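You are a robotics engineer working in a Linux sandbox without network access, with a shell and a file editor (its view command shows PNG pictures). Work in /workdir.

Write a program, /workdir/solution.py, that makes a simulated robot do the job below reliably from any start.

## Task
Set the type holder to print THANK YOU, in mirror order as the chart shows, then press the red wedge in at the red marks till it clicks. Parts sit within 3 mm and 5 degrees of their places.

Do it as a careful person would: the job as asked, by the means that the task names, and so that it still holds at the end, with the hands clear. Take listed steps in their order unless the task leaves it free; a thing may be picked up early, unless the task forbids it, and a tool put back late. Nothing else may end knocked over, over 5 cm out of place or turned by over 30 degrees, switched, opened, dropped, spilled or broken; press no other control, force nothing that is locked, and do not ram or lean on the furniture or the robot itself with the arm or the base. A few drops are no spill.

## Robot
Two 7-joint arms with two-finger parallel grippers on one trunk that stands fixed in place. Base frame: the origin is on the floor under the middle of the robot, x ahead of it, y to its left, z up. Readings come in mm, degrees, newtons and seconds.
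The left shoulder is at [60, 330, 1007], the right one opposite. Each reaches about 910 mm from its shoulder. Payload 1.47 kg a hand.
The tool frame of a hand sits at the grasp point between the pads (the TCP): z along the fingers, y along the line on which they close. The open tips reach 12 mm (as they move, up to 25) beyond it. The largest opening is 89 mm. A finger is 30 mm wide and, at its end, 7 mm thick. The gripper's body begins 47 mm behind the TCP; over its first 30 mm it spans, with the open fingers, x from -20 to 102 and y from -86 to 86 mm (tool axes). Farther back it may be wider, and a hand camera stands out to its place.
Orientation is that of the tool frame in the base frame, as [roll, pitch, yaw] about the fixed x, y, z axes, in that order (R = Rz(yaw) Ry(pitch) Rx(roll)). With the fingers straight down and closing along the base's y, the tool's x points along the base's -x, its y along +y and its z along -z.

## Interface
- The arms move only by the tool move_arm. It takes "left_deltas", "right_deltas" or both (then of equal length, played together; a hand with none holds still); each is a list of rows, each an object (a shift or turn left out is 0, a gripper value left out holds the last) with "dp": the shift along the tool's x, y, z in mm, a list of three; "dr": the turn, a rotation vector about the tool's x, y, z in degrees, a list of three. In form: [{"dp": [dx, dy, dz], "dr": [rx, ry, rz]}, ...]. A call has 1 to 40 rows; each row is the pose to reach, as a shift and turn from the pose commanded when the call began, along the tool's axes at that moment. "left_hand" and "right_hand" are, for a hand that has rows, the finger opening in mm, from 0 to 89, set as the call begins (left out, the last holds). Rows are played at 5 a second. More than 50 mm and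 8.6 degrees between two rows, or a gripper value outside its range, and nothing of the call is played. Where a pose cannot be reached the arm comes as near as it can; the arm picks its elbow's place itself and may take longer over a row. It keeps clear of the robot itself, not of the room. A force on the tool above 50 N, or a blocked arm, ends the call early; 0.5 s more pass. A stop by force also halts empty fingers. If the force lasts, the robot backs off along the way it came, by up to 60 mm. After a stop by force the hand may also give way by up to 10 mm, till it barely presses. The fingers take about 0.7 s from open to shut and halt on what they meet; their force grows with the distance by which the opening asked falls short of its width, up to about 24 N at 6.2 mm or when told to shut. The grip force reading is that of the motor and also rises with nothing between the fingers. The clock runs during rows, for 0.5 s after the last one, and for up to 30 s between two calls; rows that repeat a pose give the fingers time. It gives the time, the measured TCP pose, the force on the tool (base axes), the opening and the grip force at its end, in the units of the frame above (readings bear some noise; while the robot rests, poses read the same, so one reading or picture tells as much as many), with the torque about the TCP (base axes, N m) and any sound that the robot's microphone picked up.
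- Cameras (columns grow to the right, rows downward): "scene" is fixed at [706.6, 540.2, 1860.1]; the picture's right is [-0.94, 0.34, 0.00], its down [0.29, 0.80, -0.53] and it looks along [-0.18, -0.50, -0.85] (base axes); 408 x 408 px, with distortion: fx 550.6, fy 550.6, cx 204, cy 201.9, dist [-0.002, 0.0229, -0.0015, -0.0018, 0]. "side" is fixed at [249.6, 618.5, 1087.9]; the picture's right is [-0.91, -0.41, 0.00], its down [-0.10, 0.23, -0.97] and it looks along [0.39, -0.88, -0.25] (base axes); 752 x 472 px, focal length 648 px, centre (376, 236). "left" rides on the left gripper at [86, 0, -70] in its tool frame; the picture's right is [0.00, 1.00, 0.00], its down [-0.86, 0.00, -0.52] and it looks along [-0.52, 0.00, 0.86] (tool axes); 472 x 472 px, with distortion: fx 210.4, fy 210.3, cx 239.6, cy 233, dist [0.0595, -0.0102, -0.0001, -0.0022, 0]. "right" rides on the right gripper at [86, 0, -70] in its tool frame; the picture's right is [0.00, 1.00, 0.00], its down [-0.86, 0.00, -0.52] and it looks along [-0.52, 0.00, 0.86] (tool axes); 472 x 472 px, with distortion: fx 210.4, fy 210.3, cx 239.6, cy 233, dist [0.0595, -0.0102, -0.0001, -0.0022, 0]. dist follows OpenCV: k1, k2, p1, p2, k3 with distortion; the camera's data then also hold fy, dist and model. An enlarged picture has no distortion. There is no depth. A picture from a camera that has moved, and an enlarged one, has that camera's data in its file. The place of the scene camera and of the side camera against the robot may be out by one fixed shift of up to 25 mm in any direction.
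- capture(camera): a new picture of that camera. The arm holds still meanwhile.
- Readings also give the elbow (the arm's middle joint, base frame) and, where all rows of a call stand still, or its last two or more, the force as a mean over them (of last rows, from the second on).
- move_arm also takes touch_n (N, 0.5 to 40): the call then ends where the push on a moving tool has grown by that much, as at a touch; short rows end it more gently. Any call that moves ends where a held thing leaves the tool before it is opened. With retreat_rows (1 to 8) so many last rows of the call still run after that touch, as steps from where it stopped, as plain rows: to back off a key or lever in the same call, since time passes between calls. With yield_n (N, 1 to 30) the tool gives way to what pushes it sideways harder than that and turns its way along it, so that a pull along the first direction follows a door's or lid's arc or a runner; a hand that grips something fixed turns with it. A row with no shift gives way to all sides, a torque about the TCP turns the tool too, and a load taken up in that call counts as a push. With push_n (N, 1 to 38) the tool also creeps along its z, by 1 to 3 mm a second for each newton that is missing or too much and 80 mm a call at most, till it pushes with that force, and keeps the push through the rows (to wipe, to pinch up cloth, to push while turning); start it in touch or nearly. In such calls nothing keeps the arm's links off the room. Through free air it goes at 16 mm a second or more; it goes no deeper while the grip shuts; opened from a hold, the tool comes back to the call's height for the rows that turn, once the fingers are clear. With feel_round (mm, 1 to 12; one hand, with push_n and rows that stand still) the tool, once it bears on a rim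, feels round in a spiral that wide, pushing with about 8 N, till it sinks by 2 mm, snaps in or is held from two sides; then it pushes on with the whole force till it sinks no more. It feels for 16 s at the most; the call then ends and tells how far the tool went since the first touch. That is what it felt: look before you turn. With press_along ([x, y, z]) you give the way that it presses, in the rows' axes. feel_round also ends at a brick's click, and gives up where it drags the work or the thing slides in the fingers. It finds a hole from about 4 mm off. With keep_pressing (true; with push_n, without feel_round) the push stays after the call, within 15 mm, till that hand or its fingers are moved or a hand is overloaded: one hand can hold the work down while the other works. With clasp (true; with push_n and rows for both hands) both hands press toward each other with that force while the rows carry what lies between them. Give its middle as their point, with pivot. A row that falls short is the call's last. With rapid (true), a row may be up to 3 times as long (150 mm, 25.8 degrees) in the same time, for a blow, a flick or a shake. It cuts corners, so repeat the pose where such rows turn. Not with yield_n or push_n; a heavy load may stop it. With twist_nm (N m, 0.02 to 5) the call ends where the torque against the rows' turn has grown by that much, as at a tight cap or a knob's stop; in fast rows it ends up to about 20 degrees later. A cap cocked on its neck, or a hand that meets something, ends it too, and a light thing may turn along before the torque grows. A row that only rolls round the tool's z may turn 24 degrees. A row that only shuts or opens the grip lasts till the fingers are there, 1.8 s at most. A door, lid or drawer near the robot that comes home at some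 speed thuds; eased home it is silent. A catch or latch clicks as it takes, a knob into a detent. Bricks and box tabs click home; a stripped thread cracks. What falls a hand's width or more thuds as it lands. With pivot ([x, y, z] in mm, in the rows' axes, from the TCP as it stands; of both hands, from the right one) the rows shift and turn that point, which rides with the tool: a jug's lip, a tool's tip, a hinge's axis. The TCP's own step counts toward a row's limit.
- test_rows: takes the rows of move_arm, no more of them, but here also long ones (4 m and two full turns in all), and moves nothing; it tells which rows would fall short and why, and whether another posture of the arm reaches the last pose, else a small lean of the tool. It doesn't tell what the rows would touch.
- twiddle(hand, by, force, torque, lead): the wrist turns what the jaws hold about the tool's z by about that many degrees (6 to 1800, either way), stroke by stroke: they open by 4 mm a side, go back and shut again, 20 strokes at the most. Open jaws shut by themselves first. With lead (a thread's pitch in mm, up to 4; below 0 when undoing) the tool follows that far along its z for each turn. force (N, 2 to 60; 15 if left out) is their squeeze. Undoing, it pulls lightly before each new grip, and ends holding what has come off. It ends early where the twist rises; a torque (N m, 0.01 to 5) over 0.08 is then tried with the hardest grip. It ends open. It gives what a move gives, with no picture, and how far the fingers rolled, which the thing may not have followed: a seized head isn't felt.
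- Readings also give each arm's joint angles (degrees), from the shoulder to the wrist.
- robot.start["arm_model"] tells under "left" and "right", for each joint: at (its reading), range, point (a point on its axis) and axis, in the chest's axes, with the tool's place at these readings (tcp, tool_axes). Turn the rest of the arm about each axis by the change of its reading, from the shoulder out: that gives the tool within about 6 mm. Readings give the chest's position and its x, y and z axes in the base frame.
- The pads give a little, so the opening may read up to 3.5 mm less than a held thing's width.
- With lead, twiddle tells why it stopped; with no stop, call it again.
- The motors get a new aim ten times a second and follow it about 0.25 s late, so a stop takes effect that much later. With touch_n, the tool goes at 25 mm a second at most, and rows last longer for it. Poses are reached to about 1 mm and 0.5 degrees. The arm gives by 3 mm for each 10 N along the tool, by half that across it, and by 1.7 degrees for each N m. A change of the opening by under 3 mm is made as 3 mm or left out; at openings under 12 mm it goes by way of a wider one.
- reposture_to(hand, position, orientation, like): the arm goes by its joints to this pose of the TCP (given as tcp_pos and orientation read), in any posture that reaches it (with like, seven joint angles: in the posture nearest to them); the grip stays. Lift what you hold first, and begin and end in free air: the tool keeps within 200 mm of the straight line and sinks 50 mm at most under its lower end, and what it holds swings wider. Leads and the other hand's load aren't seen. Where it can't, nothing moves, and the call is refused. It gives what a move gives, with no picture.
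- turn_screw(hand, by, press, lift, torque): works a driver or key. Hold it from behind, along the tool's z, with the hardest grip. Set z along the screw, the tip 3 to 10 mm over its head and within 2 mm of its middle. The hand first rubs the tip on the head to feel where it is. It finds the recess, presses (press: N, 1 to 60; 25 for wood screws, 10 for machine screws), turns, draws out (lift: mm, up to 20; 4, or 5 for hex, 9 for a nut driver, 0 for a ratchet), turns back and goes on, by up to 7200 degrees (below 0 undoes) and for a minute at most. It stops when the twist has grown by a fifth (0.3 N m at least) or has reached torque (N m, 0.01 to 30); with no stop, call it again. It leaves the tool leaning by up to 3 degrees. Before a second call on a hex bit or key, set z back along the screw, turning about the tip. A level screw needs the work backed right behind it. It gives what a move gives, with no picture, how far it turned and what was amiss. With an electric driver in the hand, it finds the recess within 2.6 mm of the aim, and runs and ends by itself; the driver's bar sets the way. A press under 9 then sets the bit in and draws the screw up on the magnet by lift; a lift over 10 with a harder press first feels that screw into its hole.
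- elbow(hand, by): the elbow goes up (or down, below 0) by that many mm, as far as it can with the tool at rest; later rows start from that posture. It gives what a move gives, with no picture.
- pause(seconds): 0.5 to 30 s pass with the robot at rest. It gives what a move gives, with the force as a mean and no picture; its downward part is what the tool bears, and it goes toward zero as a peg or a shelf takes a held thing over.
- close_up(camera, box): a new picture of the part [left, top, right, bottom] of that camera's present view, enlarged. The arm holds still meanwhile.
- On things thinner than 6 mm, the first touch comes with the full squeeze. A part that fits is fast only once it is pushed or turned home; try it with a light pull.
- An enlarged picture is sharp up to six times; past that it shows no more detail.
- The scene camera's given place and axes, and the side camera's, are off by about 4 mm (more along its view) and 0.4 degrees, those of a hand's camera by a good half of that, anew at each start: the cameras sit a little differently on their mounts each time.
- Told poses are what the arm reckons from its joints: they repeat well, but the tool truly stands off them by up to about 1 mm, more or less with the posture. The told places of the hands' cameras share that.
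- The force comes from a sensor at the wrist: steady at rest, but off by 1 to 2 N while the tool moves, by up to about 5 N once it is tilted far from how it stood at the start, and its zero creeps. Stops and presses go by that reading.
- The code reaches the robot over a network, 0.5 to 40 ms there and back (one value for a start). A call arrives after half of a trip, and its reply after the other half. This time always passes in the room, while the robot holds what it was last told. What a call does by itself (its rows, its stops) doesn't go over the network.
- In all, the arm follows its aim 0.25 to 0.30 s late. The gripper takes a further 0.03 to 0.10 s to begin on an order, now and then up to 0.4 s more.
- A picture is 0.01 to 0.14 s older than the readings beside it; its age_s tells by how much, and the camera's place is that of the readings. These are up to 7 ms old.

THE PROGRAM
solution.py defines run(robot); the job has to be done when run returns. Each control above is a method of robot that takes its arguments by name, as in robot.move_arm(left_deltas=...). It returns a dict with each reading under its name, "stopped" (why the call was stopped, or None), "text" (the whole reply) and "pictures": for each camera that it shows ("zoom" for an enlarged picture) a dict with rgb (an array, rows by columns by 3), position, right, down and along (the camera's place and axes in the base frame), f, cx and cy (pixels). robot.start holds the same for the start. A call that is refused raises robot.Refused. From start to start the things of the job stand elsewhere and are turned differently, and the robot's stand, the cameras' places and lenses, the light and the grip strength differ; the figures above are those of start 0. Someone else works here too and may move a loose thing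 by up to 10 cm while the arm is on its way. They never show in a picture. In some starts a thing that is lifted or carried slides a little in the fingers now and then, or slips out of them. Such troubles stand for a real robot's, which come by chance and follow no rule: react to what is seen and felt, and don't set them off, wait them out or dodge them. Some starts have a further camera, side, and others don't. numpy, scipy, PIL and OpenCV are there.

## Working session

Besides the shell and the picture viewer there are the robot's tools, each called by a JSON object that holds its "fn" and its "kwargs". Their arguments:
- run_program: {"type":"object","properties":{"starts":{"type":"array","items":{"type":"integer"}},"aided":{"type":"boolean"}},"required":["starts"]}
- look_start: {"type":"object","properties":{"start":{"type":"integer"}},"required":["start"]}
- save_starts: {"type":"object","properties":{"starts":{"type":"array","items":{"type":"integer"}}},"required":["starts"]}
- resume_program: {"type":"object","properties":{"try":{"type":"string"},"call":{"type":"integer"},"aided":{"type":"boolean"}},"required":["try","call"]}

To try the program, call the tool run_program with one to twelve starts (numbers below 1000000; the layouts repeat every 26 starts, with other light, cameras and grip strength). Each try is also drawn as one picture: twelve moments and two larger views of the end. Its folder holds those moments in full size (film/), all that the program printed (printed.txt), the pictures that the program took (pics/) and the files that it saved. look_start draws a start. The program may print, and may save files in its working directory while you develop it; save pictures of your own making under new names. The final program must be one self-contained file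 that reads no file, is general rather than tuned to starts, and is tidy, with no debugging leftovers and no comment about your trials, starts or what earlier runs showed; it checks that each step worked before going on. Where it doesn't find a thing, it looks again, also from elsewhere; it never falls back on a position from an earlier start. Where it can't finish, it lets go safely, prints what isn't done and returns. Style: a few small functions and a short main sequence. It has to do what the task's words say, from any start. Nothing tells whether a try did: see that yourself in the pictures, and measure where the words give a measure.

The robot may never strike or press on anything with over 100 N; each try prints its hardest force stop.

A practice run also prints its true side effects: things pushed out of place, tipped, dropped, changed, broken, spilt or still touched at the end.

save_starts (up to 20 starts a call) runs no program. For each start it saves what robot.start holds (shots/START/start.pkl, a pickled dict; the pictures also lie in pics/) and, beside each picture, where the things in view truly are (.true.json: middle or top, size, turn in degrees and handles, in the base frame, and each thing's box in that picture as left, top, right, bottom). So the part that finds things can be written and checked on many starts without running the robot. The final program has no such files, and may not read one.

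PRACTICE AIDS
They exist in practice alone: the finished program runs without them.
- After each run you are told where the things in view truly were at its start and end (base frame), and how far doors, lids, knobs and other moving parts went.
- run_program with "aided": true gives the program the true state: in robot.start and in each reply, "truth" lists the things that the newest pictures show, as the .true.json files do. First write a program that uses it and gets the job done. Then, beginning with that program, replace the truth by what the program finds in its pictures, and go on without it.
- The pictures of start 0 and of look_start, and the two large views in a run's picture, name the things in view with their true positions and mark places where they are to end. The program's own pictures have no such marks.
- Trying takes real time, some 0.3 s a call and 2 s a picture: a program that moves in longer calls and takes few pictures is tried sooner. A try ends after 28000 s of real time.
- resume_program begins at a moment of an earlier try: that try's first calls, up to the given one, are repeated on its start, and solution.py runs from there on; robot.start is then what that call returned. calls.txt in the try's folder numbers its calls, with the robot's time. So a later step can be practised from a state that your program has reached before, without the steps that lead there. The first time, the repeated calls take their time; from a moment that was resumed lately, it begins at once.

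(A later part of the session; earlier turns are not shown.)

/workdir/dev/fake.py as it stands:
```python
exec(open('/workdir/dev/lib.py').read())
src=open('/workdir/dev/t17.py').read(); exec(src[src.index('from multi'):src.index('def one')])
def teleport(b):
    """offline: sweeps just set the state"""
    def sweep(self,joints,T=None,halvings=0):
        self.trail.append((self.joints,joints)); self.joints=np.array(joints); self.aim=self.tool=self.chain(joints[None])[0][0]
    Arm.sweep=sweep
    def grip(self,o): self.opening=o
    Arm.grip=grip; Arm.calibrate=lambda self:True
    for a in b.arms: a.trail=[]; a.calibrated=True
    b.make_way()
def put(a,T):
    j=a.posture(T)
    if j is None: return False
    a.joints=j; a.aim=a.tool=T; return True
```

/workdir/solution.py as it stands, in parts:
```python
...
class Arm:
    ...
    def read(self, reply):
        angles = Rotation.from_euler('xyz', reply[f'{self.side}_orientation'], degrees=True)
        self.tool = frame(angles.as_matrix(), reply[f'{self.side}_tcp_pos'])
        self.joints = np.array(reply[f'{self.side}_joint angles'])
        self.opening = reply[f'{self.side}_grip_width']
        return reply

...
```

```bash
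cd /workdir; export OMP_NUM_THREADS=1; bash dev/build.sh; python3 dev/smoke.py; awk 'length>120{print "long: "FNR}' solution.py; grep -n -E "open\(|pickle|truth|import |print\(|#" solution.py | cut -c1-140; python3 - <<'E'
import ast,re
s=open('/workdir/solution.py').read(); t=ast.parse(s)
names={n.name for n in ast.walk(t) if isinstance(n,(ast.FunctionDef,ast.ClassDef))}|{n.id for n in ast.walk(t) if isinstance(n,ast.Name) and isinstance(n.ctx,ast.Store)}|{n.attr for n in ast.walk(t) if isinstance(n,ast.Attribute) and isinstance(n.ctx,ast.Store)}
print('used once:',[n for n in names if len(re.findall(r'\b'+n+r'\b',s))<2])
print('longest:',sorted(((n.end_lineno-n.lineno+1,n.name) for n in ast.walk(t) if isinstance(n,ast.FunctionDef)),reverse=True)[:6])
E
sed -n '/^def free_space/,/^def rough_move/p;/^def plan_move/,$p' src/h_plan.py
```

```text
1358 solution.py
smoke ok
12:import functools
13:import itertools
15:import cv2
16:import numpy as np
17:from numpy.linalg import inv, norm
18:from scipy.spatial import ConvexHull
19:from scipy.spatial.transform import Rotation
26:# ---------------------------------------------------------------- geometry
123:# ---------------------------------------------------------------- the parts
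125:HOLDER_TOP = 773  # about; the true height is felt
127:# The holder and what stands round it, in the holder's frame.
159:# The line as the chart shows it, and the slot of each piece in the holder's frame.
167:# ---------------------------------------------------------------- pictures
279:# ---------------------------------------------------------------- the arms
521:# ---------------------------------------------------------------- finding pieces
528:CLEAR, FAINT = 0.14, 0.09  # by how much a printing pad looks pinker than wood
661:# ---------------------------------------------------------------- reading type
716:# ---------------------------------------------------------------- the bench
939:# ---------------------------------------------------------------- planning grasps
1116:# ---------------------------------------------------------------- handling pieces
1305:            print(f'{sign}: {trouble}')
1332:# ---------------------------------------------------------------- the job
1340:            print(f'{trouble}; trying again')
1352:        print('The line is set and the wedge has clicked.')
1354:        print(f'Not done: {trouble}. Pieces still to be set: {[sign for sign, _ in ORDER[len(bench.line):]]}.')
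1358:        print(f'The hands are not parked: {trouble}.')
used once: ['run']
longest: [(27, 'moves'), (24, 'move'), (24, 'fit_to_patch'), (22, 'work_on'), (22, 'plan_move'), (21, 'route')]
def free_space(bench, places, solids):
    """How far places lie, seen from above, from the solids that stand higher than the board."""
    level = bench.holder[2, 3] + BOARD_TOP
    tall = [solid for solid in solids if solid.corners[:, 2].max() > level + 1]
    return gap(places * (1, 1, 0) + (0, 0, level + 20), tall)


def resting_poses(bench, piece, turns):
    """Poses of a piece on free parts of the board; first those that are roomy, near, and far from the table's edge."""
    places = grid(range(-250, 251, 10), range(-50, 121, 10), [BOARD_TOP])
    spots = apply(bench.holder, places)
    room = free_space(bench, spots, bench.solids(without=piece))
    merit = (np.minimum(room, 50) + 0.25 * np.minimum(places[:, 1], 20)
             - 0.05 * norm(spots - piece.place, axis=1) - 0.08 * norm(spots - bench.arms[0].pivots[0], axis=1))
    chosen = []
    for spot in spots[room > 22][np.argsort(-merit[room > 22])]:
        if all(norm(spot - other) > 45 for other in chosen):
            chosen.append(spot)
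    turns = [frame(bench.holder[:3, :3], 0) @ turn for turn in turns]
    return [pose(*spot - (0, 0, apply(turn, piece.shape.hull.corners)[:, 2].min())) @ turn
            for spot in chosen[:14] for turn in turns]


def rough_move(bench, piece):
def plan_move(bench, piece, slot, is_due):
    """A move that sets a piece into a slot if it is due, or else one that brings it a step nearer to that; or None.

    The steps lead from lying to standing to the slot. Of several moves, the one with the safest way is taken.
    """
    solids, ways, is_face_down = bench.solids(without=piece), all_ways(bench, piece.shape), piece.pose[2, 2] < -0.9
    steps = [[slot], resting_poses(bench, piece, STANDING), resting_poses(bench, piece, LYING)]
    steep = [(arm, grasps) for arm, grasps in ways if grasps[0][2, 2] < -0.9 and abs(grasps[0][1, 1]) > 0.9]

    def options(T, step):
        return moves(bench, piece.shape, ways if step else steep, T, steps[step], solids)

    def risk(plan):
        arm, grasp, target = plan
        return safest_way(bench, arm, arm.posture(HOVER @ piece.pose @ grasp), piece, grasp, target, 20)[0]

    for step in range(0 if is_due else 1, 3):
        plans = (plan for plan in itertools.islice(options(piece.pose, step), 30)
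                 if step == 0 or is_face_down or any(options(plan[2], step - 1)))
        if plans := list(itertools.islice(plans, 12 if step else 1)):
            return min(plans, key=risk) if step else plans[0]
    return rough_move(bench, piece)


def tracks(bench, start, target, height):
    """Ways for a piece from a point to a height over a target: straight, or at first away from the table's edge.

    Their rows hold a point and how much of the piece's turn is done there; it is turned on the way or at the end.
    """
    over, end = (LIFT @ target)[:3, 3], target[:3, 3] + (0, 0, height)
    (first, _, low), (last, _, high) = apply(inv(bench.holder), [start, over]).clip(-250, 250)
    entry, front = apply(bench.holder, [(first, -48, low), (last, -48, high)])
    return [np.column_stack([[start, *np.add(middle, (0, 0, lift)), over, end, end], turn])
            for middle in ((start, over), ((start + over) / 2, over), (entry, over), (entry, front)) for lift in (0, 20)
            for turn in ((0, 0, 1, 1, 1, 1), (0, 0, 0, 0, 0, 1))]


def hazard(bench, poses, solids):
    """What a slip may do at these poses of a piece: it tumbles the farther, the higher and the more tilted it is."""
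    places, is_tilted = poses[:, :3, 3], abs(poses[:, 2, :3]).max(1) < 0.98
    _, inward, fall = (apply(inv(bench.holder), places) - (0, TABLE_EDGE, TABLE_TOP)).T
    tumble, room = fall.clip(10) * np.where(is_tilted, 0.8, 0.3), free_space(bench, places, solids).clip(10)
    return np.sum(tumble * (0.01 + np.exp(-inward.clip(0) / tumble) + 0.1 * np.exp(-room / tumble)))


def safest_way(bench, arm, first, piece, grasp, target, height):
    """The hazard and the postures of the best free way to carry a piece, from a first posture to over a target."""
    def poses(joints):
        return arm.chain(np.reshape(joints, (-1, 7)))[0] @ inv(grasp)

    load, solids = apply(inv(grasp), piece.shape.points), bench.solids(without=piece)
    last = arm.posture(pose(z=height) @ target @ grasp)
    ways = [arm.escort(first, last, load, track) for track in tracks(bench, poses(first)[0, :3, 3], target, height)
            if last is not None]
    scored = [(hazard(bench, poses(np.linspace(way[:-1], way[1:], 4)), solids), way) for way in ways if way]
    for risk, way in reversed(ranked(scored)):
        if all(arm.is_free(a, b, load, solids, b is way[-1]) for a, b in itertools.pairwise(way)):
            return risk, way
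    return np.inf, []
```

```bash
for i in $(seq 110); do pgrep -f "dev/t60.py" >/dev/null || break; sleep 5; done; cat /tmp/t60_a.txt
```

```text
{'flat': 0.043, 'tilt': 0.092, 'secs': 115.25, 'moves': 17.423, 'near': 34.338, 'routes': 0.0, 'fail': 0.0, 'cpu': 333.786}
   [(16, '0.26', 'fl [-102. -107.]->l[-160.  -50.]'), (25, '0.17', 'K [-169. -103.]->l[-210.  -50.]'), (10, '0.15', 'fl [  92. -100.]->r[200.  20.]'), (18, '0.12', 'U [-220.   80.]->l[-160.  -50.]')]
```

```bash
ps -eo pid,etime,time,pcpu,cmd | grep "[t]60.py" | cut -c1-60; for i in $(seq 110); do ps -eo cmd | grep -q "python3.13 dev/[t]60.py" || break; sleep 5; done; cat /tmp/t60_a.txt | tail -2
```

```text
{'flat': 0.003, 'tilt': 0.056, 'secs': 21.769, 'moves': 2.55, 'near': 4.715, 'routes': 0.0, 'fail': 0.0, 'cpu': 39.729}
   [(1032, '0.37', 'N [ 58. -38.]->r[150.  20.]'), (1013, '0.23', 'T [-69. -68.]->r[160. -30.]'), (1004, '0.14', 'fl [ 251. -115.]->r[170.  70.]'), (1014, '0.14', 'O [-34. -60.]->r[220.  20.]')]
```

{"fn": "run_program", "kwargs": {"starts": [364000,377001,390003,403005,416006,429008,442011,455013,468015,481017,494019,507020]}}

```text
start 364000: the program ran to its end; ended at 1122 s after 695 calls; force stops 0; side effects: none; picture: runs/048_start364000/film.png
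truly, at the start (base frame, mm): flower block middle [578.0, -201.0, 762.0], turned -60.0 degrees; letter u block middle [516.0, 24.0, 753.0], turned 15.0 degrees; letter o block middle [511.0, -80.0, 753.0], turned -102.0 degrees; letter y block middle [528.0, 77.0, 753.0], turned -62.0 degrees; heart block middle [608.0, -407.0, 753.0], turned 126.0 degrees; letter k block middle [682.0, -110.0, 762.0], turned -119.0 degrees; letter n block middle [525.0, -238.0, 748.0], turned -54.0 degrees; letter a block middle [740.0, 126.0, 762.0], turned -72.0 degrees; letter h block middle [526.0, -386.0, 748.0], turned 4.0 degrees; letter t block middle [539.0, 118.0, 751.0], turned 89.0 degrees; flower block middle [573.0, -14.0, 762.0], turned -145.0 degrees; red wedge middle [727.0, -332.0, 755.0], turned -24.0 degrees; cream washer middle [542.0, 260.0, 758.0], turned -90.0 degrees; cream washer middle [542.0, 320.0, 758.0], turned -90.0 degrees; letter e block middle [646.0, 147.0, 762.0], turned -90.0 degrees; type holder middle [631.0, -105.0, 761.0], turned -90.0 degrees
truly, at the end (base frame, mm): flower block middle [631.0, -177.0, 776.0], turned -90.0 degrees; letter u block middle [631.0, -34.0, 776.0], turned -90.0 degrees; letter o block middle [631.0, -50.0, 776.0], turned -90.0 degrees; letter y block middle [631.0, -66.0, 776.0], turned -90.0 degrees; heart block middle [631.0, -82.0, 776.0], turned -90.0 degrees; letter k block middle [631.0, -98.0, 776.0], turned -90.0 degrees; letter n block middle [631.0, -114.0, 776.0], turned -90.0 degrees; letter a block middle [631.0, -130.0, 776.0], turned -90.0 degrees; letter h block middle [631.0, -145.0, 776.0], turned -90.0 degrees; letter t block middle [631.0, -161.0, 776.0], turned -90.0 degrees; flower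 block middle [631.0, -18.0, 776.0], turned -90.0 degrees; red wedge middle [631.0, -193.0, 775.0], turned 90.0 degrees; spacer strip middle [528.0, 449.0, 758.0], turned -90.0 degrees; cream washer middle [542.0, 320.0, 758.0], turned -90.0 degrees; cream washer middle [542.0, 260.0, 758.0], turned -90.0 degrees; spacer strip middle [572.0, 449.0, 758.0], turned -90.0 degrees
The line is set and the wedge has clicked.

start 377001: the program ran to its end; ended at 910 s after 614 calls; force stops 0; side effects: none; picture: runs/048_start377001/film.png
truly, at the start (base frame, mm): flower block middle [723.0, -408.0, 762.0], turned -177.0 degrees; letter u block middle [568.0, -42.0, 753.0], turned 12.0 degrees; letter o block middle [798.0, -428.0, 762.0], turned 168.0 degrees; letter y block middle [571.0, 55.0, 753.0], turned -87.0 degrees; heart block middle [730.0, -265.0, 762.0], turned -43.0 degrees; letter k block middle [728.0, -60.0, 762.0], turned 106.0 degrees; letter n block middle [630.0, -109.0, 762.0], turned 92.0 degrees; letter a block middle [629.0, -73.0, 762.0], turned 26.0 degrees; letter h block middle [593.0, -492.0, 753.0], turned -105.0 degrees; letter t block middle [583.0, -160.0, 753.0], turned 7.0 degrees; flower block middle [753.0, -361.0, 762.0], turned -141.0 degrees; red wedge middle [546.0, -300.0, 746.0], turned 146.0 degrees; cream washer middle [592.0, 210.0, 758.0], turned -90.0 degrees; type holder middle [681.0, -155.0, 761.0], turned -90.0 degrees; cream washer middle [592.0, 270.0, 758.0], turned -90.0 degrees; letter e block middle [696.0, 97.0, 762.0], turned -90.0 degrees
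truly, at the end (base frame, mm): flower block middle [682.0, -227.0, 776.0], turned 90.0 degrees; letter u block middle [681.0, -84.0, 776.0], turned -90.0 degrees; letter o block middle [681.0, -100.0, 776.0], turned -90.0 degrees; letter y block middle [681.0, -116.0, 776.0], turned -90.0 degrees; heart block middle [681.0, -132.0, 776.0], turned -90.0 degrees; letter k block middle [681.0, -148.0, 776.0], turned -90.0 degrees; letter n block middle [681.0, -163.0, 776.0], turned -90.0 degrees; letter a block middle [682.0, -179.0, 776.0], turned -90.0 degrees; letter h block middle [682.0, -195.0, 776.0], turned -90.0 degrees; letter t block middle [682.0, -211.0, 776.0], turned -90.0 degrees; flower block middle [682.0, -68.0, 776.0], turned 90.0 degrees; red wedge middle [681.0, -243.0, 775.0], turned 90.0 degrees; spacer strip middle [578.0, 399.0, 758.0], turned -90.0 degrees; cream washer middle [592.0, 270.0, 758.0], turned -90.0 degrees; spacer strip middle [622.0, 399.0, 758.0], turned -90.0 degrees; spacer strip middle [578.0, 551.0, 758.0], turned -90.0 degrees
The line is set and the wedge has clicked.

start 390003: the program ran to its end; ended at 1106 s after 700 calls; force stops 0; side effects: none; picture: runs/048_start390003/film.png
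truly, at the start (base frame, mm): flower block middle [641.0, -487.0, 753.0], turned -166.0 degrees; letter u block middle [525.0, 109.0, 753.0], turned -138.0 degrees; letter o block middle [576.0, -104.0, 762.0], turned -35.0 degrees; letter y block middle [777.0, 3.0, 762.0], turned -105.0 degrees; heart block middle [533.0, -307.0, 748.0], turned -70.0 degrees; letter k block middle [537.0, -161.0, 753.0], turned -98.0 degrees; letter n block middle [526.0, -425.0, 753.0], turned 103.0 degrees; letter a block middle [687.0, 81.0, 762.0], turned -112.0 degrees; letter h block middle [770.0, -365.0, 762.0], turned -105.0 degrees; letter t block middle [559.0, 20.0, 762.0], turned -159.0 degrees; flower block middle [699.0, -424.0, 762.0], turned 12.0 degrees; red wedge middle [580.0, -249.0, 755.0], turned -176.0 degrees; letter s block middle [646.0, 1.0, 762.0], turned -90.0 degrees; letter e block middle [646.0, 97.0, 762.0], turned -90.0 degrees; cream washer middle [542.0, 210.0, 758.0], turned -90.0 degrees; letter r block middle [701.0, 1.0, 762.0], turned -90.0 degrees
truly, at the end (base frame, mm): flower block middle [631.0, -228.0, 776.0], turned 90.0 degrees; letter u block middle [631.0, -84.0, 776.0], turned -90.0 degrees; letter o block middle [631.0, -100.0, 776.0], turned -90.0 degrees; letter y block middle [631.0, -116.0, 776.0], turned -90.0 degrees; heart block middle [631.0, -132.0, 776.0], turned -90.0 degrees; letter k block middle [631.0, -148.0, 776.0], turned -90.0 degrees; letter n block middle [631.0, -164.0, 776.0], turned -90.0 degrees; letter a block middle [631.0, -180.0, 776.0], turned -90.0 degrees; letter h block middle [631.0, -196.0, 776.0], turned -90.0 degrees; letter t block middle [631.0, -212.0, 776.0], turned -90.0 degrees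; flower block middle [631.0, -68.0, 776.0], turned -90.0 degrees; red wedge middle [631.0, -243.0, 775.0], turned 89.0 degrees; spacer strip middle [528.0, 399.0, 758.0], turned -90.0 degrees; spacer strip middle [572.0, 399.0, 758.0], turned -90.0 degrees; cream washer middle [542.0, 270.0, 758.0], turned -90.0 degrees; cream washer middle [542.0, 210.0, 758.0], turned -90.0 degrees
flower: stopped in row 6 (right hand): the held thing left the tool; the commanded pose is now the measured one
The line is set and the wedge has clicked.

start 403005: the program ran to its end; ended at 1146 s after 700 calls; force stops 0; side effects: none; picture: runs/048_start403005/film.png
truly, at the start (base frame, mm): flower block middle [522.0, -97.0, 748.0], turned 152.0 degrees; letter u block middle [573.0, -5.0, 762.0], turned 178.0 degrees; letter o block middle [674.0, -279.0, 762.0], turned -179.0 degrees; letter y block middle [504.0, 27.0, 753.0], turned 44.0 degrees; heart block middle [530.0, -321.0, 753.0], turned -105.0 degrees; letter k block middle [786.0, -36.0, 762.0], turned 68.0 degrees; letter n block middle [612.0, -541.0, 753.0], turned -73.0 degrees; letter a block middle [520.0, -194.0, 753.0], turned -95.0 degrees; letter h block middle [680.0, -546.0, 753.0], turned -17.0 degrees; letter t block middle [515.0, -263.0, 753.0], turned 145.0 degrees; flower block middle [576.0, -286.0, 762.0], turned -19.0 degrees; red wedge middle [522.0, -467.0, 746.0], turned 36.0 degrees; cream washer middle [542.0, 160.0, 758.0], turned -90.0 degrees; letter e block middle [646.0, 47.0, 762.0], turned -90.0 degrees; cream washer middle [542.0, 220.0, 758.0], turned -90.0 degrees; letter s block middle [646.0, -49.0, 762.0], turned -90.0 degrees
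truly, at the end (base frame, mm): flower block middle [632.0, -277.0, 776.0], turned 90.0 degrees; letter u block middle [631.0, -134.0, 776.0], turned -90.0 degrees; letter o block middle [631.0, -150.0, 776.0], turned -90.0 degrees; letter y block middle [631.0, -166.0, 776.0], turned -90.0 degrees; heart block middle [631.0, -182.0, 776.0], turned -90.0 degrees; letter k block middle [631.0, -198.0, 776.0], turned -90.0 degrees; letter n block middle [631.0, -214.0, 776.0], turned -90.0 degrees; letter a block middle [631.0, -229.0, 776.0], turned -90.0 degrees; letter h block middle [631.0, -245.0, 776.0], turned -90.0 degrees; letter t block middle [631.0, -261.0, 776.0], turned -90.0 degrees; flower block middle [631.0, -118.0, 776.0], turned 90.0 degrees; red wedge middle [631.0, -293.0, 775.0], turned 90.0 degrees; spacer strip middle [528.0, 349.0, 758.0], turned -90.0 degrees; spacer strip middle [572.0, 349.0, 758.0], turned -90.0 degrees; spacer strip middle [572.0, 501.0, 758.0], turned -90.0 degrees; cream washer middle [542.0, 220.0, 758.0], turned -90.0 degrees
The line is set and the wedge has clicked.

start 416006: the program ran to its end; ended at 1208 s after 783 calls; force stops 0; side effects: none; picture: runs/048_start416006/film.png
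truly, at the start (base frame, mm): flower block middle [788.0, -282.0, 762.0], turned -116.0 degrees; letter u block middle [582.0, -100.0, 753.0], turned -119.0 degrees; letter o block middle [563.0, -164.0, 753.0], turned -120.0 degrees; letter y block middle [572.0, 151.0, 753.0], turned 42.0 degrees; heart block middle [707.0, -314.0, 762.0], turned -169.0 degrees; letter k block middle [762.0, 198.0, 748.0], turned -14.0 degrees; letter n block middle [582.0, -303.0, 748.0], turned -61.0 degrees; letter a block middle [837.0, 120.0, 762.0], turned -176.0 degrees; letter h block middle [600.0, -416.0, 753.0], turned -60.0 degrees; letter t block middle [575.0, -1.0, 753.0], turned -54.0 degrees; flower block middle [675.0, -433.0, 753.0], turned 43.0 degrees; red wedge middle [571.0, -208.0, 746.0], turned -31.0 degrees; cream washer middle [592.0, 260.0, 758.0], turned -90.0 degrees; letter e block middle [696.0, 147.0, 762.0], turned -90.0 degrees; cream washer middle [592.0, 320.0, 758.0], turned -90.0 degrees; letter s block middle [696.0, 51.0, 762.0], turned -90.0 degrees
truly, at the end (base frame, mm): flower block middle [681.0, -18.0, 776.0], turned -90.0 degrees; letter u block middle [681.0, -34.0, 776.0], turned -90.0 degrees; letter o block middle [681.0, -50.0, 776.0], turned -90.0 degrees; letter y block middle [681.0, -66.0, 776.0], turned -90.0 degrees; heart block middle [681.0, -82.0, 776.0], turned -90.0 degrees; letter k block middle [681.0, -98.0, 776.0], turned -90.0 degrees; letter n block middle [681.0, -114.0, 776.0], turned -90.0 degrees; letter a block middle [681.0, -129.0, 776.0], turned -90.0 degrees; letter h block middle [681.0, -145.0, 776.0], turned -90.0 degrees; letter t block middle [681.0, -161.0, 776.0], turned -90.0 degrees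; flower block middle [682.0, -177.0, 776.0], turned 90.0 degrees; red wedge middle [681.0, -193.0, 775.0], turned 90.0 degrees; spacer strip middle [578.0, 449.0, 758.0], turned -90.0 degrees; cream washer middle [592.0, 320.0, 758.0], turned -90.0 degrees; cream washer middle [592.0, 260.0, 758.0], turned -90.0 degrees; spacer strip middle [622.0, 449.0, 758.0], turned -90.0 degrees
The line is set and the wedge has clicked.

start 429008: the program ran to its end; ended at 955 s after 628 calls; force stops 0; side effects: none; picture: runs/048_start429008/film.png
truly, at the start (base frame, mm): flower block middle [761.0, -433.0, 753.0], turned -105.0 degrees; letter u block middle [527.0, 20.0, 748.0], turned -75.0 degrees; letter o block middle [606.0, -347.0, 762.0], turned -23.0 degrees; letter y block middle [529.0, 181.0, 753.0], turned 89.0 degrees; heart block middle [516.0, -362.0, 753.0], turned 132.0 degrees; letter k block middle [523.0, 98.0, 753.0], turned 29.0 degrees; letter n block middle [559.0, -62.0, 762.0], turned 114.0 degrees; letter a block middle [740.0, 85.0, 762.0], turned 39.0 degrees; letter h block middle [569.0, -227.0, 762.0], turned -141.0 degrees; letter t block middle [587.0, 78.0, 762.0], turned -113.0 degrees; flower block middle [714.0, -337.0, 762.0], turned 72.0 degrees; red wedge middle [521.0, -238.0, 746.0], turned 157.0 degrees; cream washer middle [542.0, 260.0, 758.0], turned -90.0 degrees; letter e block middle [646.0, 147.0, 762.0], turned -90.0 degrees; letter s block middle [646.0, 51.0, 762.0], turned -90.0 degrees; cream washer middle [542.0, 320.0, 758.0], turned -90.0 degrees
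truly, at the end (base frame, mm): flower block middle [632.0, -178.0, 776.0], turned 90.0 degrees; letter u block middle [631.0, -34.0, 776.0], turned -90.0 degrees; letter o block middle [631.0, -50.0, 776.0], turned -90.0 degrees; letter y block middle [631.0, -66.0, 776.0], turned -90.0 degrees; heart block middle [631.0, -82.0, 776.0], turned -90.0 degrees; letter k block middle [631.0, -98.0, 776.0], turned -90.0 degrees; letter n block middle [631.0, -114.0, 776.0], turned -90.0 degrees; letter a block middle [631.0, -130.0, 776.0], turned -90.0 degrees; letter h block middle [631.0, -146.0, 776.0], turned -90.0 degrees; letter t block middle [631.0, -162.0, 776.0], turned -90.0 degrees; flower block middle [632.0, -18.0, 776.0], turned -90.0 degrees; red wedge middle [631.0, -193.0, 775.0], turned 90.0 degrees; spacer strip middle [528.0, 449.0, 758.0], turned -90.0 degrees; cream washer middle [542.0, 320.0, 758.0], turned -90.0 degrees; cream washer middle [542.0, 260.0, 758.0], turned -90.0 degrees; spacer strip middle [572.0, 449.0, 758.0], turned -90.0 degrees
flower: a piece is not where it was
The line is set and the wedge has clicked.

start 442011: the program ran to its end; ended at 1295 s after 785 calls; force stops 0; side effects: none; picture: runs/048_start442011/film.png
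truly, at the start (base frame, mm): flower block middle [713.0, -386.0, 762.0], turned -55.0 degrees; letter u block middle [557.0, -95.0, 762.0], turned 150.0 degrees; letter o block middle [585.0, -223.0, 762.0], turned -174.0 degrees; letter y block middle [521.0, -186.0, 753.0], turned -143.0 degrees; heart block middle [632.0, -416.0, 762.0], turned -102.0 degrees; letter k block middle [771.0, 59.0, 762.0], turned -17.0 degrees; letter n block middle [670.0, -430.0, 762.0], turned 107.0 degrees; letter a block middle [577.0, -57.0, 762.0], turned -72.0 degrees; letter h block middle [736.0, -426.0, 762.0], turned -136.0 degrees; letter t block middle [747.0, 100.0, 762.0], turned -62.0 degrees; flower block middle [789.0, -337.0, 762.0], turned -103.0 degrees; red wedge middle [666.0, -322.0, 755.0], turned 170.0 degrees; letter s block middle [646.0, 1.0, 762.0], turned -90.0 degrees; letter e block middle [646.0, 97.0, 762.0], turned -90.0 degrees; cream washer middle [542.0, 210.0, 758.0], turned -90.0 degrees; letter r block middle [701.0, 1.0, 762.0], turned -90.0 degrees
truly, at the end (base frame, mm): flower block middle [631.0, -227.0, 776.0], turned -90.0 degrees; letter u block middle [631.0, -84.0, 776.0], turned -90.0 degrees; letter o block middle [631.0, -100.0, 776.0], turned -90.0 degrees; letter y block middle [631.0, -116.0, 776.0], turned -90.0 degrees; heart block middle [631.0, -132.0, 776.0], turned -90.0 degrees; letter k block middle [631.0, -148.0, 776.0], turned -90.0 degrees; letter n block middle [631.0, -164.0, 776.0], turned -90.0 degrees; letter a block middle [631.0, -179.0, 776.0], turned -90.0 degrees; letter h block middle [631.0, -195.0, 776.0], turned -90.0 degrees; letter t block middle [631.0, -211.0, 776.0], turned -90.0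 degrees; flower block middle [631.0, -68.0, 776.0], turned -90.0 degrees; red wedge middle [631.0, -243.0, 775.0], turned -90.0 degrees; spacer strip middle [528.0, 399.0, 758.0], turned -90.0 degrees; spacer strip middle [572.0, 399.0, 758.0], turned -90.0 degrees; cream washer middle [542.0, 270.0, 758.0], turned -90.0 degrees; cream washer middle [542.0, 210.0, 758.0], turned -90.0 degrees
flower: stopped in row 7 (right hand): the force on the tool changed by as much as was asked; the commanded pose now lies on the row's line, as far along as the tool got
wedge: stopped (right hand): the held thing left the tool; the commanded pose is now the measured one
wedge: stopped (right hand): the held thing left the tool; the commanded pose is now the measured one
The line is set and the wedge has clicked.

start 455013: the program ran to its end; ended at 962 s after 639 calls; force stops 0; side effects: none; picture: runs/048_start455013/film.png
truly, at the start (base frame, mm): flower block middle [656.0, -434.0, 753.0], turned -18.0 degrees; letter u block middle [808.0, 198.0, 753.0], turned -125.0 degrees; letter o block middle [529.0, -381.0, 753.0], turned 105.0 degrees; letter y block middle [527.0, -194.0, 753.0], turned -103.0 degrees; heart block middle [694.0, -312.0, 762.0], turned 171.0 degrees; letter k block middle [761.0, 82.0, 762.0], turned -107.0 degrees; letter n block middle [520.0, -330.0, 753.0], turned 65.0 degrees; letter a block middle [536.0, 38.0, 753.0], turned -136.0 degrees; letter h block middle [516.0, -259.0, 753.0], turned 20.0 degrees; letter t block middle [520.0, 129.0, 753.0], turned -110.0 degrees; flower block middle [699.0, -439.0, 753.0], turned -115.0 degrees; red wedge middle [610.0, -309.0, 755.0], turned -55.0 degrees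; letter s block middle [646.0, 51.0, 762.0], turned -90.0 degrees; letter e block middle [646.0, 147.0, 762.0], turned -90.0 degrees; type holder middle [631.0, -105.0, 761.0], turned -90.0 degrees; letter r block middle [701.0, 51.0, 762.0], turned -90.0 degrees
truly, at the end (base frame, mm): flower block middle [631.0, -18.0, 776.0], turned -90.0 degrees; letter u block middle [631.0, -34.0, 776.0], turned -90.0 degrees; letter o block middle [631.0, -50.0, 776.0], turned -90.0 degrees; letter y block middle [631.0, -66.0, 776.0], turned -90.0 degrees; heart block middle [631.0, -82.0, 776.0], turned -90.0 degrees; letter k block middle [631.0, -98.0, 776.0], turned -90.0 degrees; letter n block middle [631.0, -114.0, 776.0], turned -90.0 degrees; letter a block middle [631.0, -130.0, 776.0], turned -90.0 degrees; letter h block middle [631.0, -145.0, 776.0], turned -90.0 degrees; letter t block middle [631.0, -161.0, 776.0], turned -90.0 degrees; flower block middle [631.0, -177.0, 776.0], turned -90.0 degrees; red wedge middle [631.0, -193.0, 775.0], turned 90.0 degrees; spacer strip middle [528.0, 449.0, 758.0], turned -90.0 degrees; cream washer middle [542.0, 320.0, 758.0], turned -90.0 degrees; cream washer middle [542.0, 260.0, 758.0], turned -90.0 degrees; spacer strip middle [572.0, 449.0, 758.0], turned -90.0 degrees
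The line is set and the wedge has clicked.

start 468015: the program ran to its end; ended at 997 s after 641 calls; force stops 0; side effects: none; picture: runs/048_start468015/film.png
truly, at the start (base frame, mm): flower block middle [607.0, -463.0, 762.0], turned 158.0 degrees; letter u block middle [533.0, -359.0, 748.0], turned -137.0 degrees; letter o block middle [517.0, -244.0, 753.0], turned 80.0 degrees; letter y block middle [515.0, 18.0, 753.0], turned -97.0 degrees; heart block middle [663.0, -471.0, 762.0], turned -127.0 degrees; letter k block middle [678.0, -224.0, 762.0], turned 77.0 degrees; letter n block middle [509.0, -296.0, 753.0], turned -2.0 degrees; letter a block middle [772.0, -50.0, 762.0], turned -143.0 degrees; letter h block middle [680.0, -290.0, 762.0], turned -49.0 degrees; letter t block middle [575.0, 98.0, 754.0], turned 7.0 degrees; flower block middle [520.0, -486.0, 753.0], turned -144.0 degrees; red wedge middle [716.0, -449.0, 755.0], turned -109.0 degrees; cream washer middle [542.0, 160.0, 758.0], turned -90.0 degrees; cream washer middle [542.0, 220.0, 758.0], turned -90.0 degrees; letter e block middle [646.0, 47.0, 762.0], turned -90.0 degrees; yellow page middle [626.0, 189.0, 760.0], turned -90.0 degrees
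truly, at the end (base frame, mm): flower block middle [631.0, -118.0, 776.0], turned -90.0 degrees; letter u block middle [631.0, -134.0, 776.0], turned -90.0 degrees; letter o block middle [631.0, -150.0, 776.0], turned -90.0 degrees; letter y block middle [631.0, -166.0, 776.0], turned -90.0 degrees; heart block middle [631.0, -182.0, 776.0], turned -90.0 degrees; letter k block middle [631.0, -198.0, 776.0], turned -90.0 degrees; letter n block middle [631.0, -213.0, 776.0], turned -90.0 degrees; letter a block middle [631.0, -229.0, 776.0], turned -90.0 degrees; letter h block middle [631.0, -245.0, 776.0], turned -90.0 degrees; letter t block middle [632.0, -261.0, 776.0], turned -90.0 degrees; flower block middle [632.0, -277.0, 776.0], turned 90.0 degrees; red wedge middle [631.0, -293.0, 775.0], turned 90.0 degrees; spacer strip middle [528.0, 349.0, 758.0], turned -90.0 degrees; spacer strip middle [528.0, 501.0, 758.0], turned -90.0 degrees; spacer strip middle [572.0, 349.0, 758.0], turned -90.0 degrees; spacer strip middle [572.0, 501.0, 758.0], turned -90.0 degrees
The line is set and the wedge has clicked.

start 481017: the program ran to its end; ended at 1161 s after 752 calls; force stops 0; side effects: none; picture: runs/048_start481017/film.png
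truly, at the start (base frame, mm): flower block middle [714.0, -435.0, 753.0], turned 114.0 degrees; letter u block middle [800.0, 58.0, 762.0], turned 10.0 degrees; letter o block middle [737.0, -359.0, 762.0], turned 40.0 degrees; letter y block middle [633.0, -122.0, 762.0], turned -89.0 degrees; heart block middle [619.0, 18.0, 762.0], turned -92.0 degrees; letter k block middle [568.0, 33.0, 753.0], turned 136.0 degrees; letter n block middle [575.0, -244.0, 753.0], turned -109.0 degrees; letter a block middle [873.0, 50.0, 748.0], turned 153.0 degrees; letter h block middle [636.0, -270.0, 762.0], turned 16.0 degrees; letter t block middle [567.0, 128.0, 753.0], turned 29.0 degrees; flower block middle [581.0, -79.0, 753.0], turned -180.0 degrees; red wedge middle [608.0, -164.0, 755.0], turned -174.0 degrees; type holder middle [681.0, -105.0, 761.0], turned -90.0 degrees; cream washer middle [592.0, 260.0, 758.0], turned -90.0 degrees; letter s block middle [696.0, 51.0, 762.0], turned -90.0 degrees
truly, at the end (base frame, mm): flower block middle [681.0, -177.0, 776.0], turned -90.0 degrees; letter u block middle [681.0, -34.0, 776.0], turned -90.0 degrees; letter o block middle [681.0, -50.0, 776.0], turned -90.0 degrees; letter y block middle [681.0, -66.0, 776.0], turned -90.0 degrees; heart block middle [681.0, -82.0, 776.0], turned -90.0 degrees; letter k block middle [681.0, -98.0, 776.0], turned -90.0 degrees; letter n block middle [681.0, -114.0, 776.0], turned -90.0 degrees; letter a block middle [681.0, -129.0, 776.0], turned -90.0 degrees; letter h block middle [681.0, -145.0, 776.0], turned -90.0 degrees; letter t block middle [681.0, -161.0, 776.0], turned -90.0 degrees; flower block middle [681.0, -18.0, 776.0], turned 90.0 degrees; red wedge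 middle [681.0, -193.0, 775.0], turned 90.0 degrees; spacer strip middle [578.0, 449.0, 758.0], turned -90.0 degrees; cream washer middle [592.0, 320.0, 758.0], turned -90.0 degrees; cream washer middle [592.0, 260.0, 758.0], turned -90.0 degrees; spacer strip middle [622.0, 449.0, 758.0], turned -90.0 degrees
A: a piece is not where it was
flower: stopped (right hand): the held thing left the tool; the commanded pose is now the measured one
The line is set and the wedge has clicked.

start 494019: the program ran to its end; ended at 1048 s after 666 calls; force stops 0; side effects: none; picture: runs/048_start494019/film.png
truly, at the start (base frame, mm): flower block middle [609.0, -304.0, 762.0], turned 70.0 degrees; letter u block middle [577.0, -114.0, 762.0], turned 78.0 degrees; letter o block middle [723.0, -325.0, 762.0], turned -118.0 degrees; letter y block middle [727.0, 107.0, 762.0], turned 61.0 degrees; heart block middle [526.0, -127.0, 753.0], turned 174.0 degrees; letter k block middle [627.0, 113.0, 762.0], turned -147.0 degrees; letter n block middle [518.0, -256.0, 753.0], turned 148.0 degrees; letter a block middle [751.0, 65.0, 762.0], turned 44.0 degrees; letter h block middle [523.0, -438.0, 753.0], turned 129.0 degrees; letter t block middle [526.0, -61.0, 753.0], turned 7.0 degrees; flower block middle [527.0, -392.0, 753.0], turned -91.0 degrees; red wedge middle [520.0, -334.0, 746.0], turned 46.0 degrees; cream washer middle [542.0, 260.0, 758.0], turned -90.0 degrees; letter s block middle [646.0, 51.0, 762.0], turned -90.0 degrees; letter e block middle [646.0, 147.0, 762.0], turned -90.0 degrees; cream washer middle [542.0, 320.0, 758.0], turned -90.0 degrees
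truly, at the end (base frame, mm): flower block middle [631.0, -18.0, 776.0], turned 90.0 degrees; letter u block middle [631.0, -34.0, 776.0], turned -90.0 degrees; letter o block middle [631.0, -50.0, 776.0], turned -90.0 degrees; letter y block middle [631.0, -66.0, 776.0], turned -90.0 degrees; heart block middle [631.0, -82.0, 776.0], turned -90.0 degrees; letter k block middle [631.0, -98.0, 776.0], turned -90.0 degrees; letter n block middle [631.0, -114.0, 776.0], turned -90.0 degrees; letter a block middle [631.0, -130.0, 776.0], turned -90.0 degrees; letter h block middle [631.0, -146.0, 776.0], turned -90.0 degrees; letter t block middle [631.0, -161.0, 776.0], turned -90.0 degrees; flower block middle [631.0, -177.0, 776.0], turned 90.0 degrees; red wedge middle [631.0, -193.0, 775.0], turned -90.0 degrees; spacer strip middle [528.0, 449.0, 758.0], turned -90.0 degrees; cream washer middle [542.0, 320.0, 758.0], turned -90.0 degrees; cream washer middle [542.0, 260.0, 758.0], turned -90.0 degrees; spacer strip middle [572.0, 449.0, 758.0], turned -90.0 degrees
N: a piece is not well in the fingers
wedge: stopped (right hand): the held thing left the tool; the commanded pose is now the measured one
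The line is set and the wedge has clicked.

start 507020: the program ran to its end; ended at 1017 s after 657 calls; force stops 0; side effects: none; picture: runs/048_start507020/film.png
truly, at the start (base frame, mm): flower block middle [615.0, -109.0, 762.0], turned -3.0 degrees; letter u block middle [820.0, -43.0, 762.0], turned -113.0 degrees; letter o block middle [794.0, -454.0, 762.0], turned -173.0 degrees; letter y block middle [579.0, 83.0, 753.0], turned -122.0 degrees; heart block middle [732.0, -257.0, 762.0], turned 139.0 degrees; letter k block middle [564.0, -93.0, 753.0], turned -40.0 degrees; letter n block middle [568.0, -168.0, 753.0], turned 38.0 degrees; letter a block middle [824.0, 67.0, 762.0], turned 150.0 degrees; letter h block middle [725.0, -525.0, 753.0], turned 167.0 degrees; letter t block middle [575.0, -13.0, 753.0], turned 171.0 degrees; flower block middle [573.0, -481.0, 753.0], turned 160.0 degrees; red wedge middle [725.0, -429.0, 755.0], turned -4.0 degrees; cream washer middle [592.0, 160.0, 758.0], turned -90.0 degrees; cream washer middle [592.0, 220.0, 758.0], turned -90.0 degrees; yellow page middle [676.0, 189.0, 760.0], turned -90.0 degrees; letter e block middle [696.0, 47.0, 762.0], turned -90.0 degrees
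truly, at the end (base frame, mm): flower block middle [681.0, -118.0, 776.0], turned -90.0 degrees; letter u block middle [681.0, -134.0, 776.0], turned -90.0 degrees; letter o block middle [681.0, -150.0, 776.0], turned -90.0 degrees; letter y block middle [681.0, -166.0, 776.0], turned -90.0 degrees; heart block middle [681.0, -182.0, 776.0], turned -90.0 degrees; letter k block middle [681.0, -198.0, 776.0], turned -90.0 degrees; letter n block middle [681.0, -214.0, 776.0], turned -90.0 degrees; letter a block middle [681.0, -229.0, 776.0], turned -90.0 degrees; letter h block middle [681.0, -245.0, 776.0], turned -90.0 degrees; letter t block middle [681.0, -261.0, 776.0], turned -90.0 degrees; flower block middle [681.0, -277.0, 776.0], turned 90.0 degrees; red wedge middle [681.0, -293.0, 775.0], turned 90.0 degrees; spacer strip middle [578.0, 349.0, 758.0], turned -90.0 degrees; spacer strip middle [578.0, 501.0, 758.0], turned -90.0 degrees; spacer strip middle [622.0, 349.0, 758.0], turned -90.0 degrees; cream washer middle [592.0, 220.0, 758.0], turned -90.0 degrees
The line is set and the wedge has clicked.
```

```bash
cd /workdir && ls -la solution.py && wc -l solution.py && python -c "import ast;ast.parse(open('solution.py').read());print('parses')" && grep -nE "open\(|np\.load|pickle|imwrite|\.save\(|truth" solution.py | head; ls -d runs/048_* ; ls runs/048_start442011; for d in runs/048_*; do echo "== $d"; cat $d/printed.txt | tail -15; done
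```

```text
-rw-r--r-- 1 agent agent 67189 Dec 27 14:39 solution.py
1358 solution.py
parses
runs/048_start364000
runs/048_start377001
runs/048_start390003
runs/048_start403005
runs/048_start416006
runs/048_start429008
runs/048_start442011
runs/048_start455013
runs/048_start468015
runs/048_start481017
runs/048_start494019
runs/048_start507020
calls.txt
film
film.png
pics
printed.txt
solution.py
== runs/048_start364000
The line is set and the wedge has clicked.
== runs/048_start377001
The line is set and the wedge has clicked.
== runs/048_start390003
flower: stopped in row 6 (right hand): the held thing left the tool; the commanded pose is now the measured one
The line is set and the wedge has clicked.
== runs/048_start403005
The line is set and the wedge has clicked.
== runs/048_start416006
The line is set and the wedge has clicked.
== runs/048_start429008
flower: a piece is not where it was
The line is set and the wedge has clicked.
== runs/048_start442011
flower: stopped in row 7 (right hand): the force on the tool changed by as much as was asked; the commanded pose now lies on the row's line, as far along as the tool got
wedge: stopped (right hand): the held thing left the tool; the commanded pose is now the measured one
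wedge: stopped (right hand): the held thing left the tool; the commanded pose is now the measured one
The line is set and the wedge has clicked.
== runs/048_start455013
The line is set and the wedge has clicked.
== runs/048_start468015
The line is set and the wedge has clicked.
== runs/048_start481017
A: a piece is not where it was
flower: stopped (right hand): the held thing left the tool; the commanded pose is now the measured one
The line is set and the wedge has clicked.
== runs/048_start494019
N: a piece is not well in the fingers
wedge: stopped (right hand): the held thing left the tool; the commanded pose is now the measured one
The line is set and the wedge has clicked.
== runs/048_start507020
The line is set and the wedge has clicked.
```

```bash
cd /workdir && for d in runs/048_*; do cmp solution.py $d/solution.py && echo "same $d"; done
```

```text
same runs/048_start364000
same runs/048_start377001
same runs/048_start390003
same runs/048_start403005
same runs/048_start416006
same runs/048_start429008
same runs/048_start442011
same runs/048_start455013
same runs/048_start468015
same runs/048_start481017
same runs/048_start494019
same runs/048_start507020
```

View /workdir/runs/048_start442011/film.png

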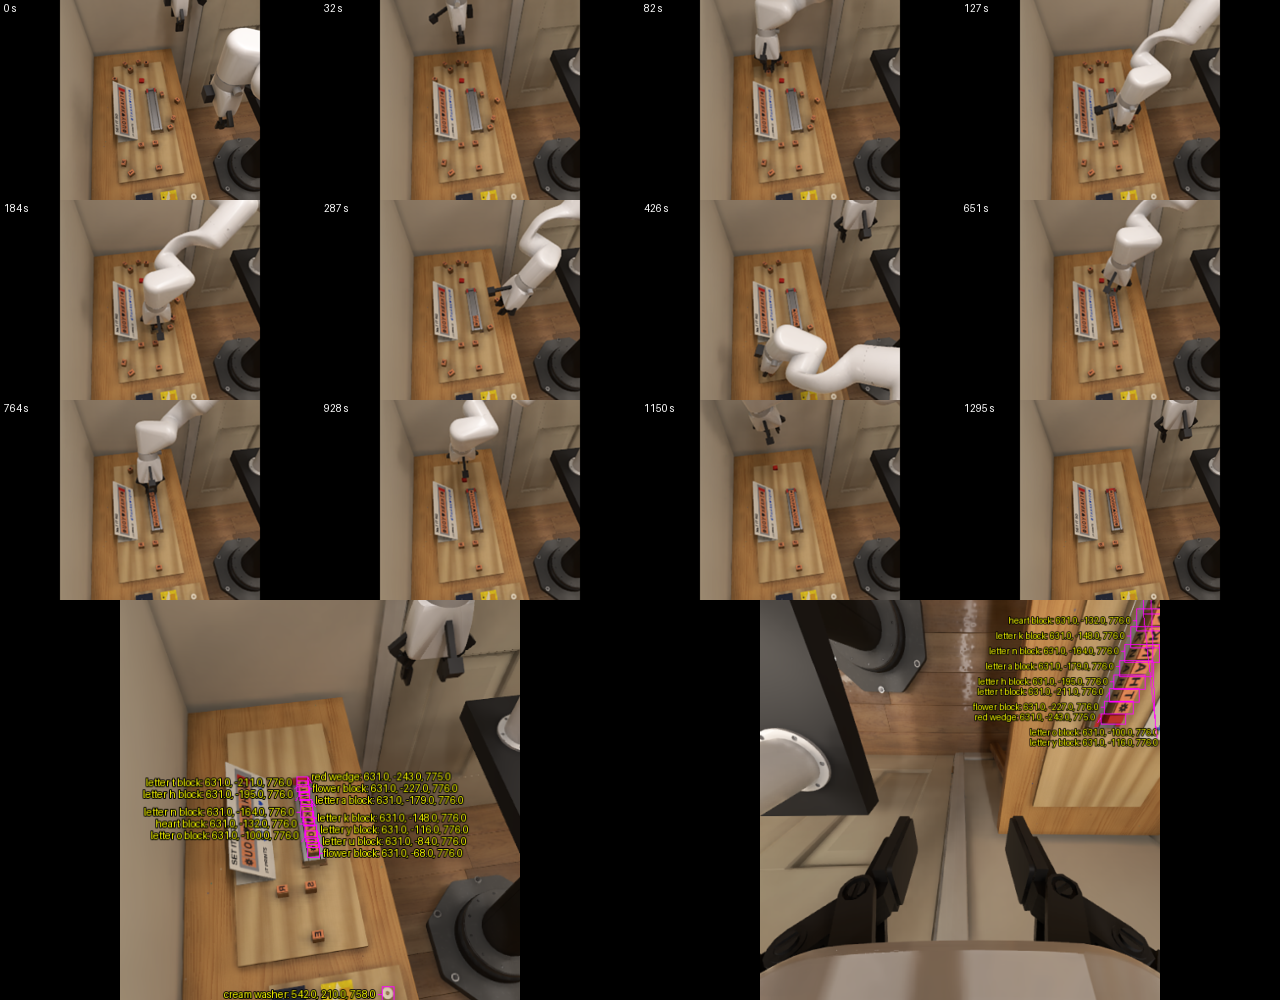

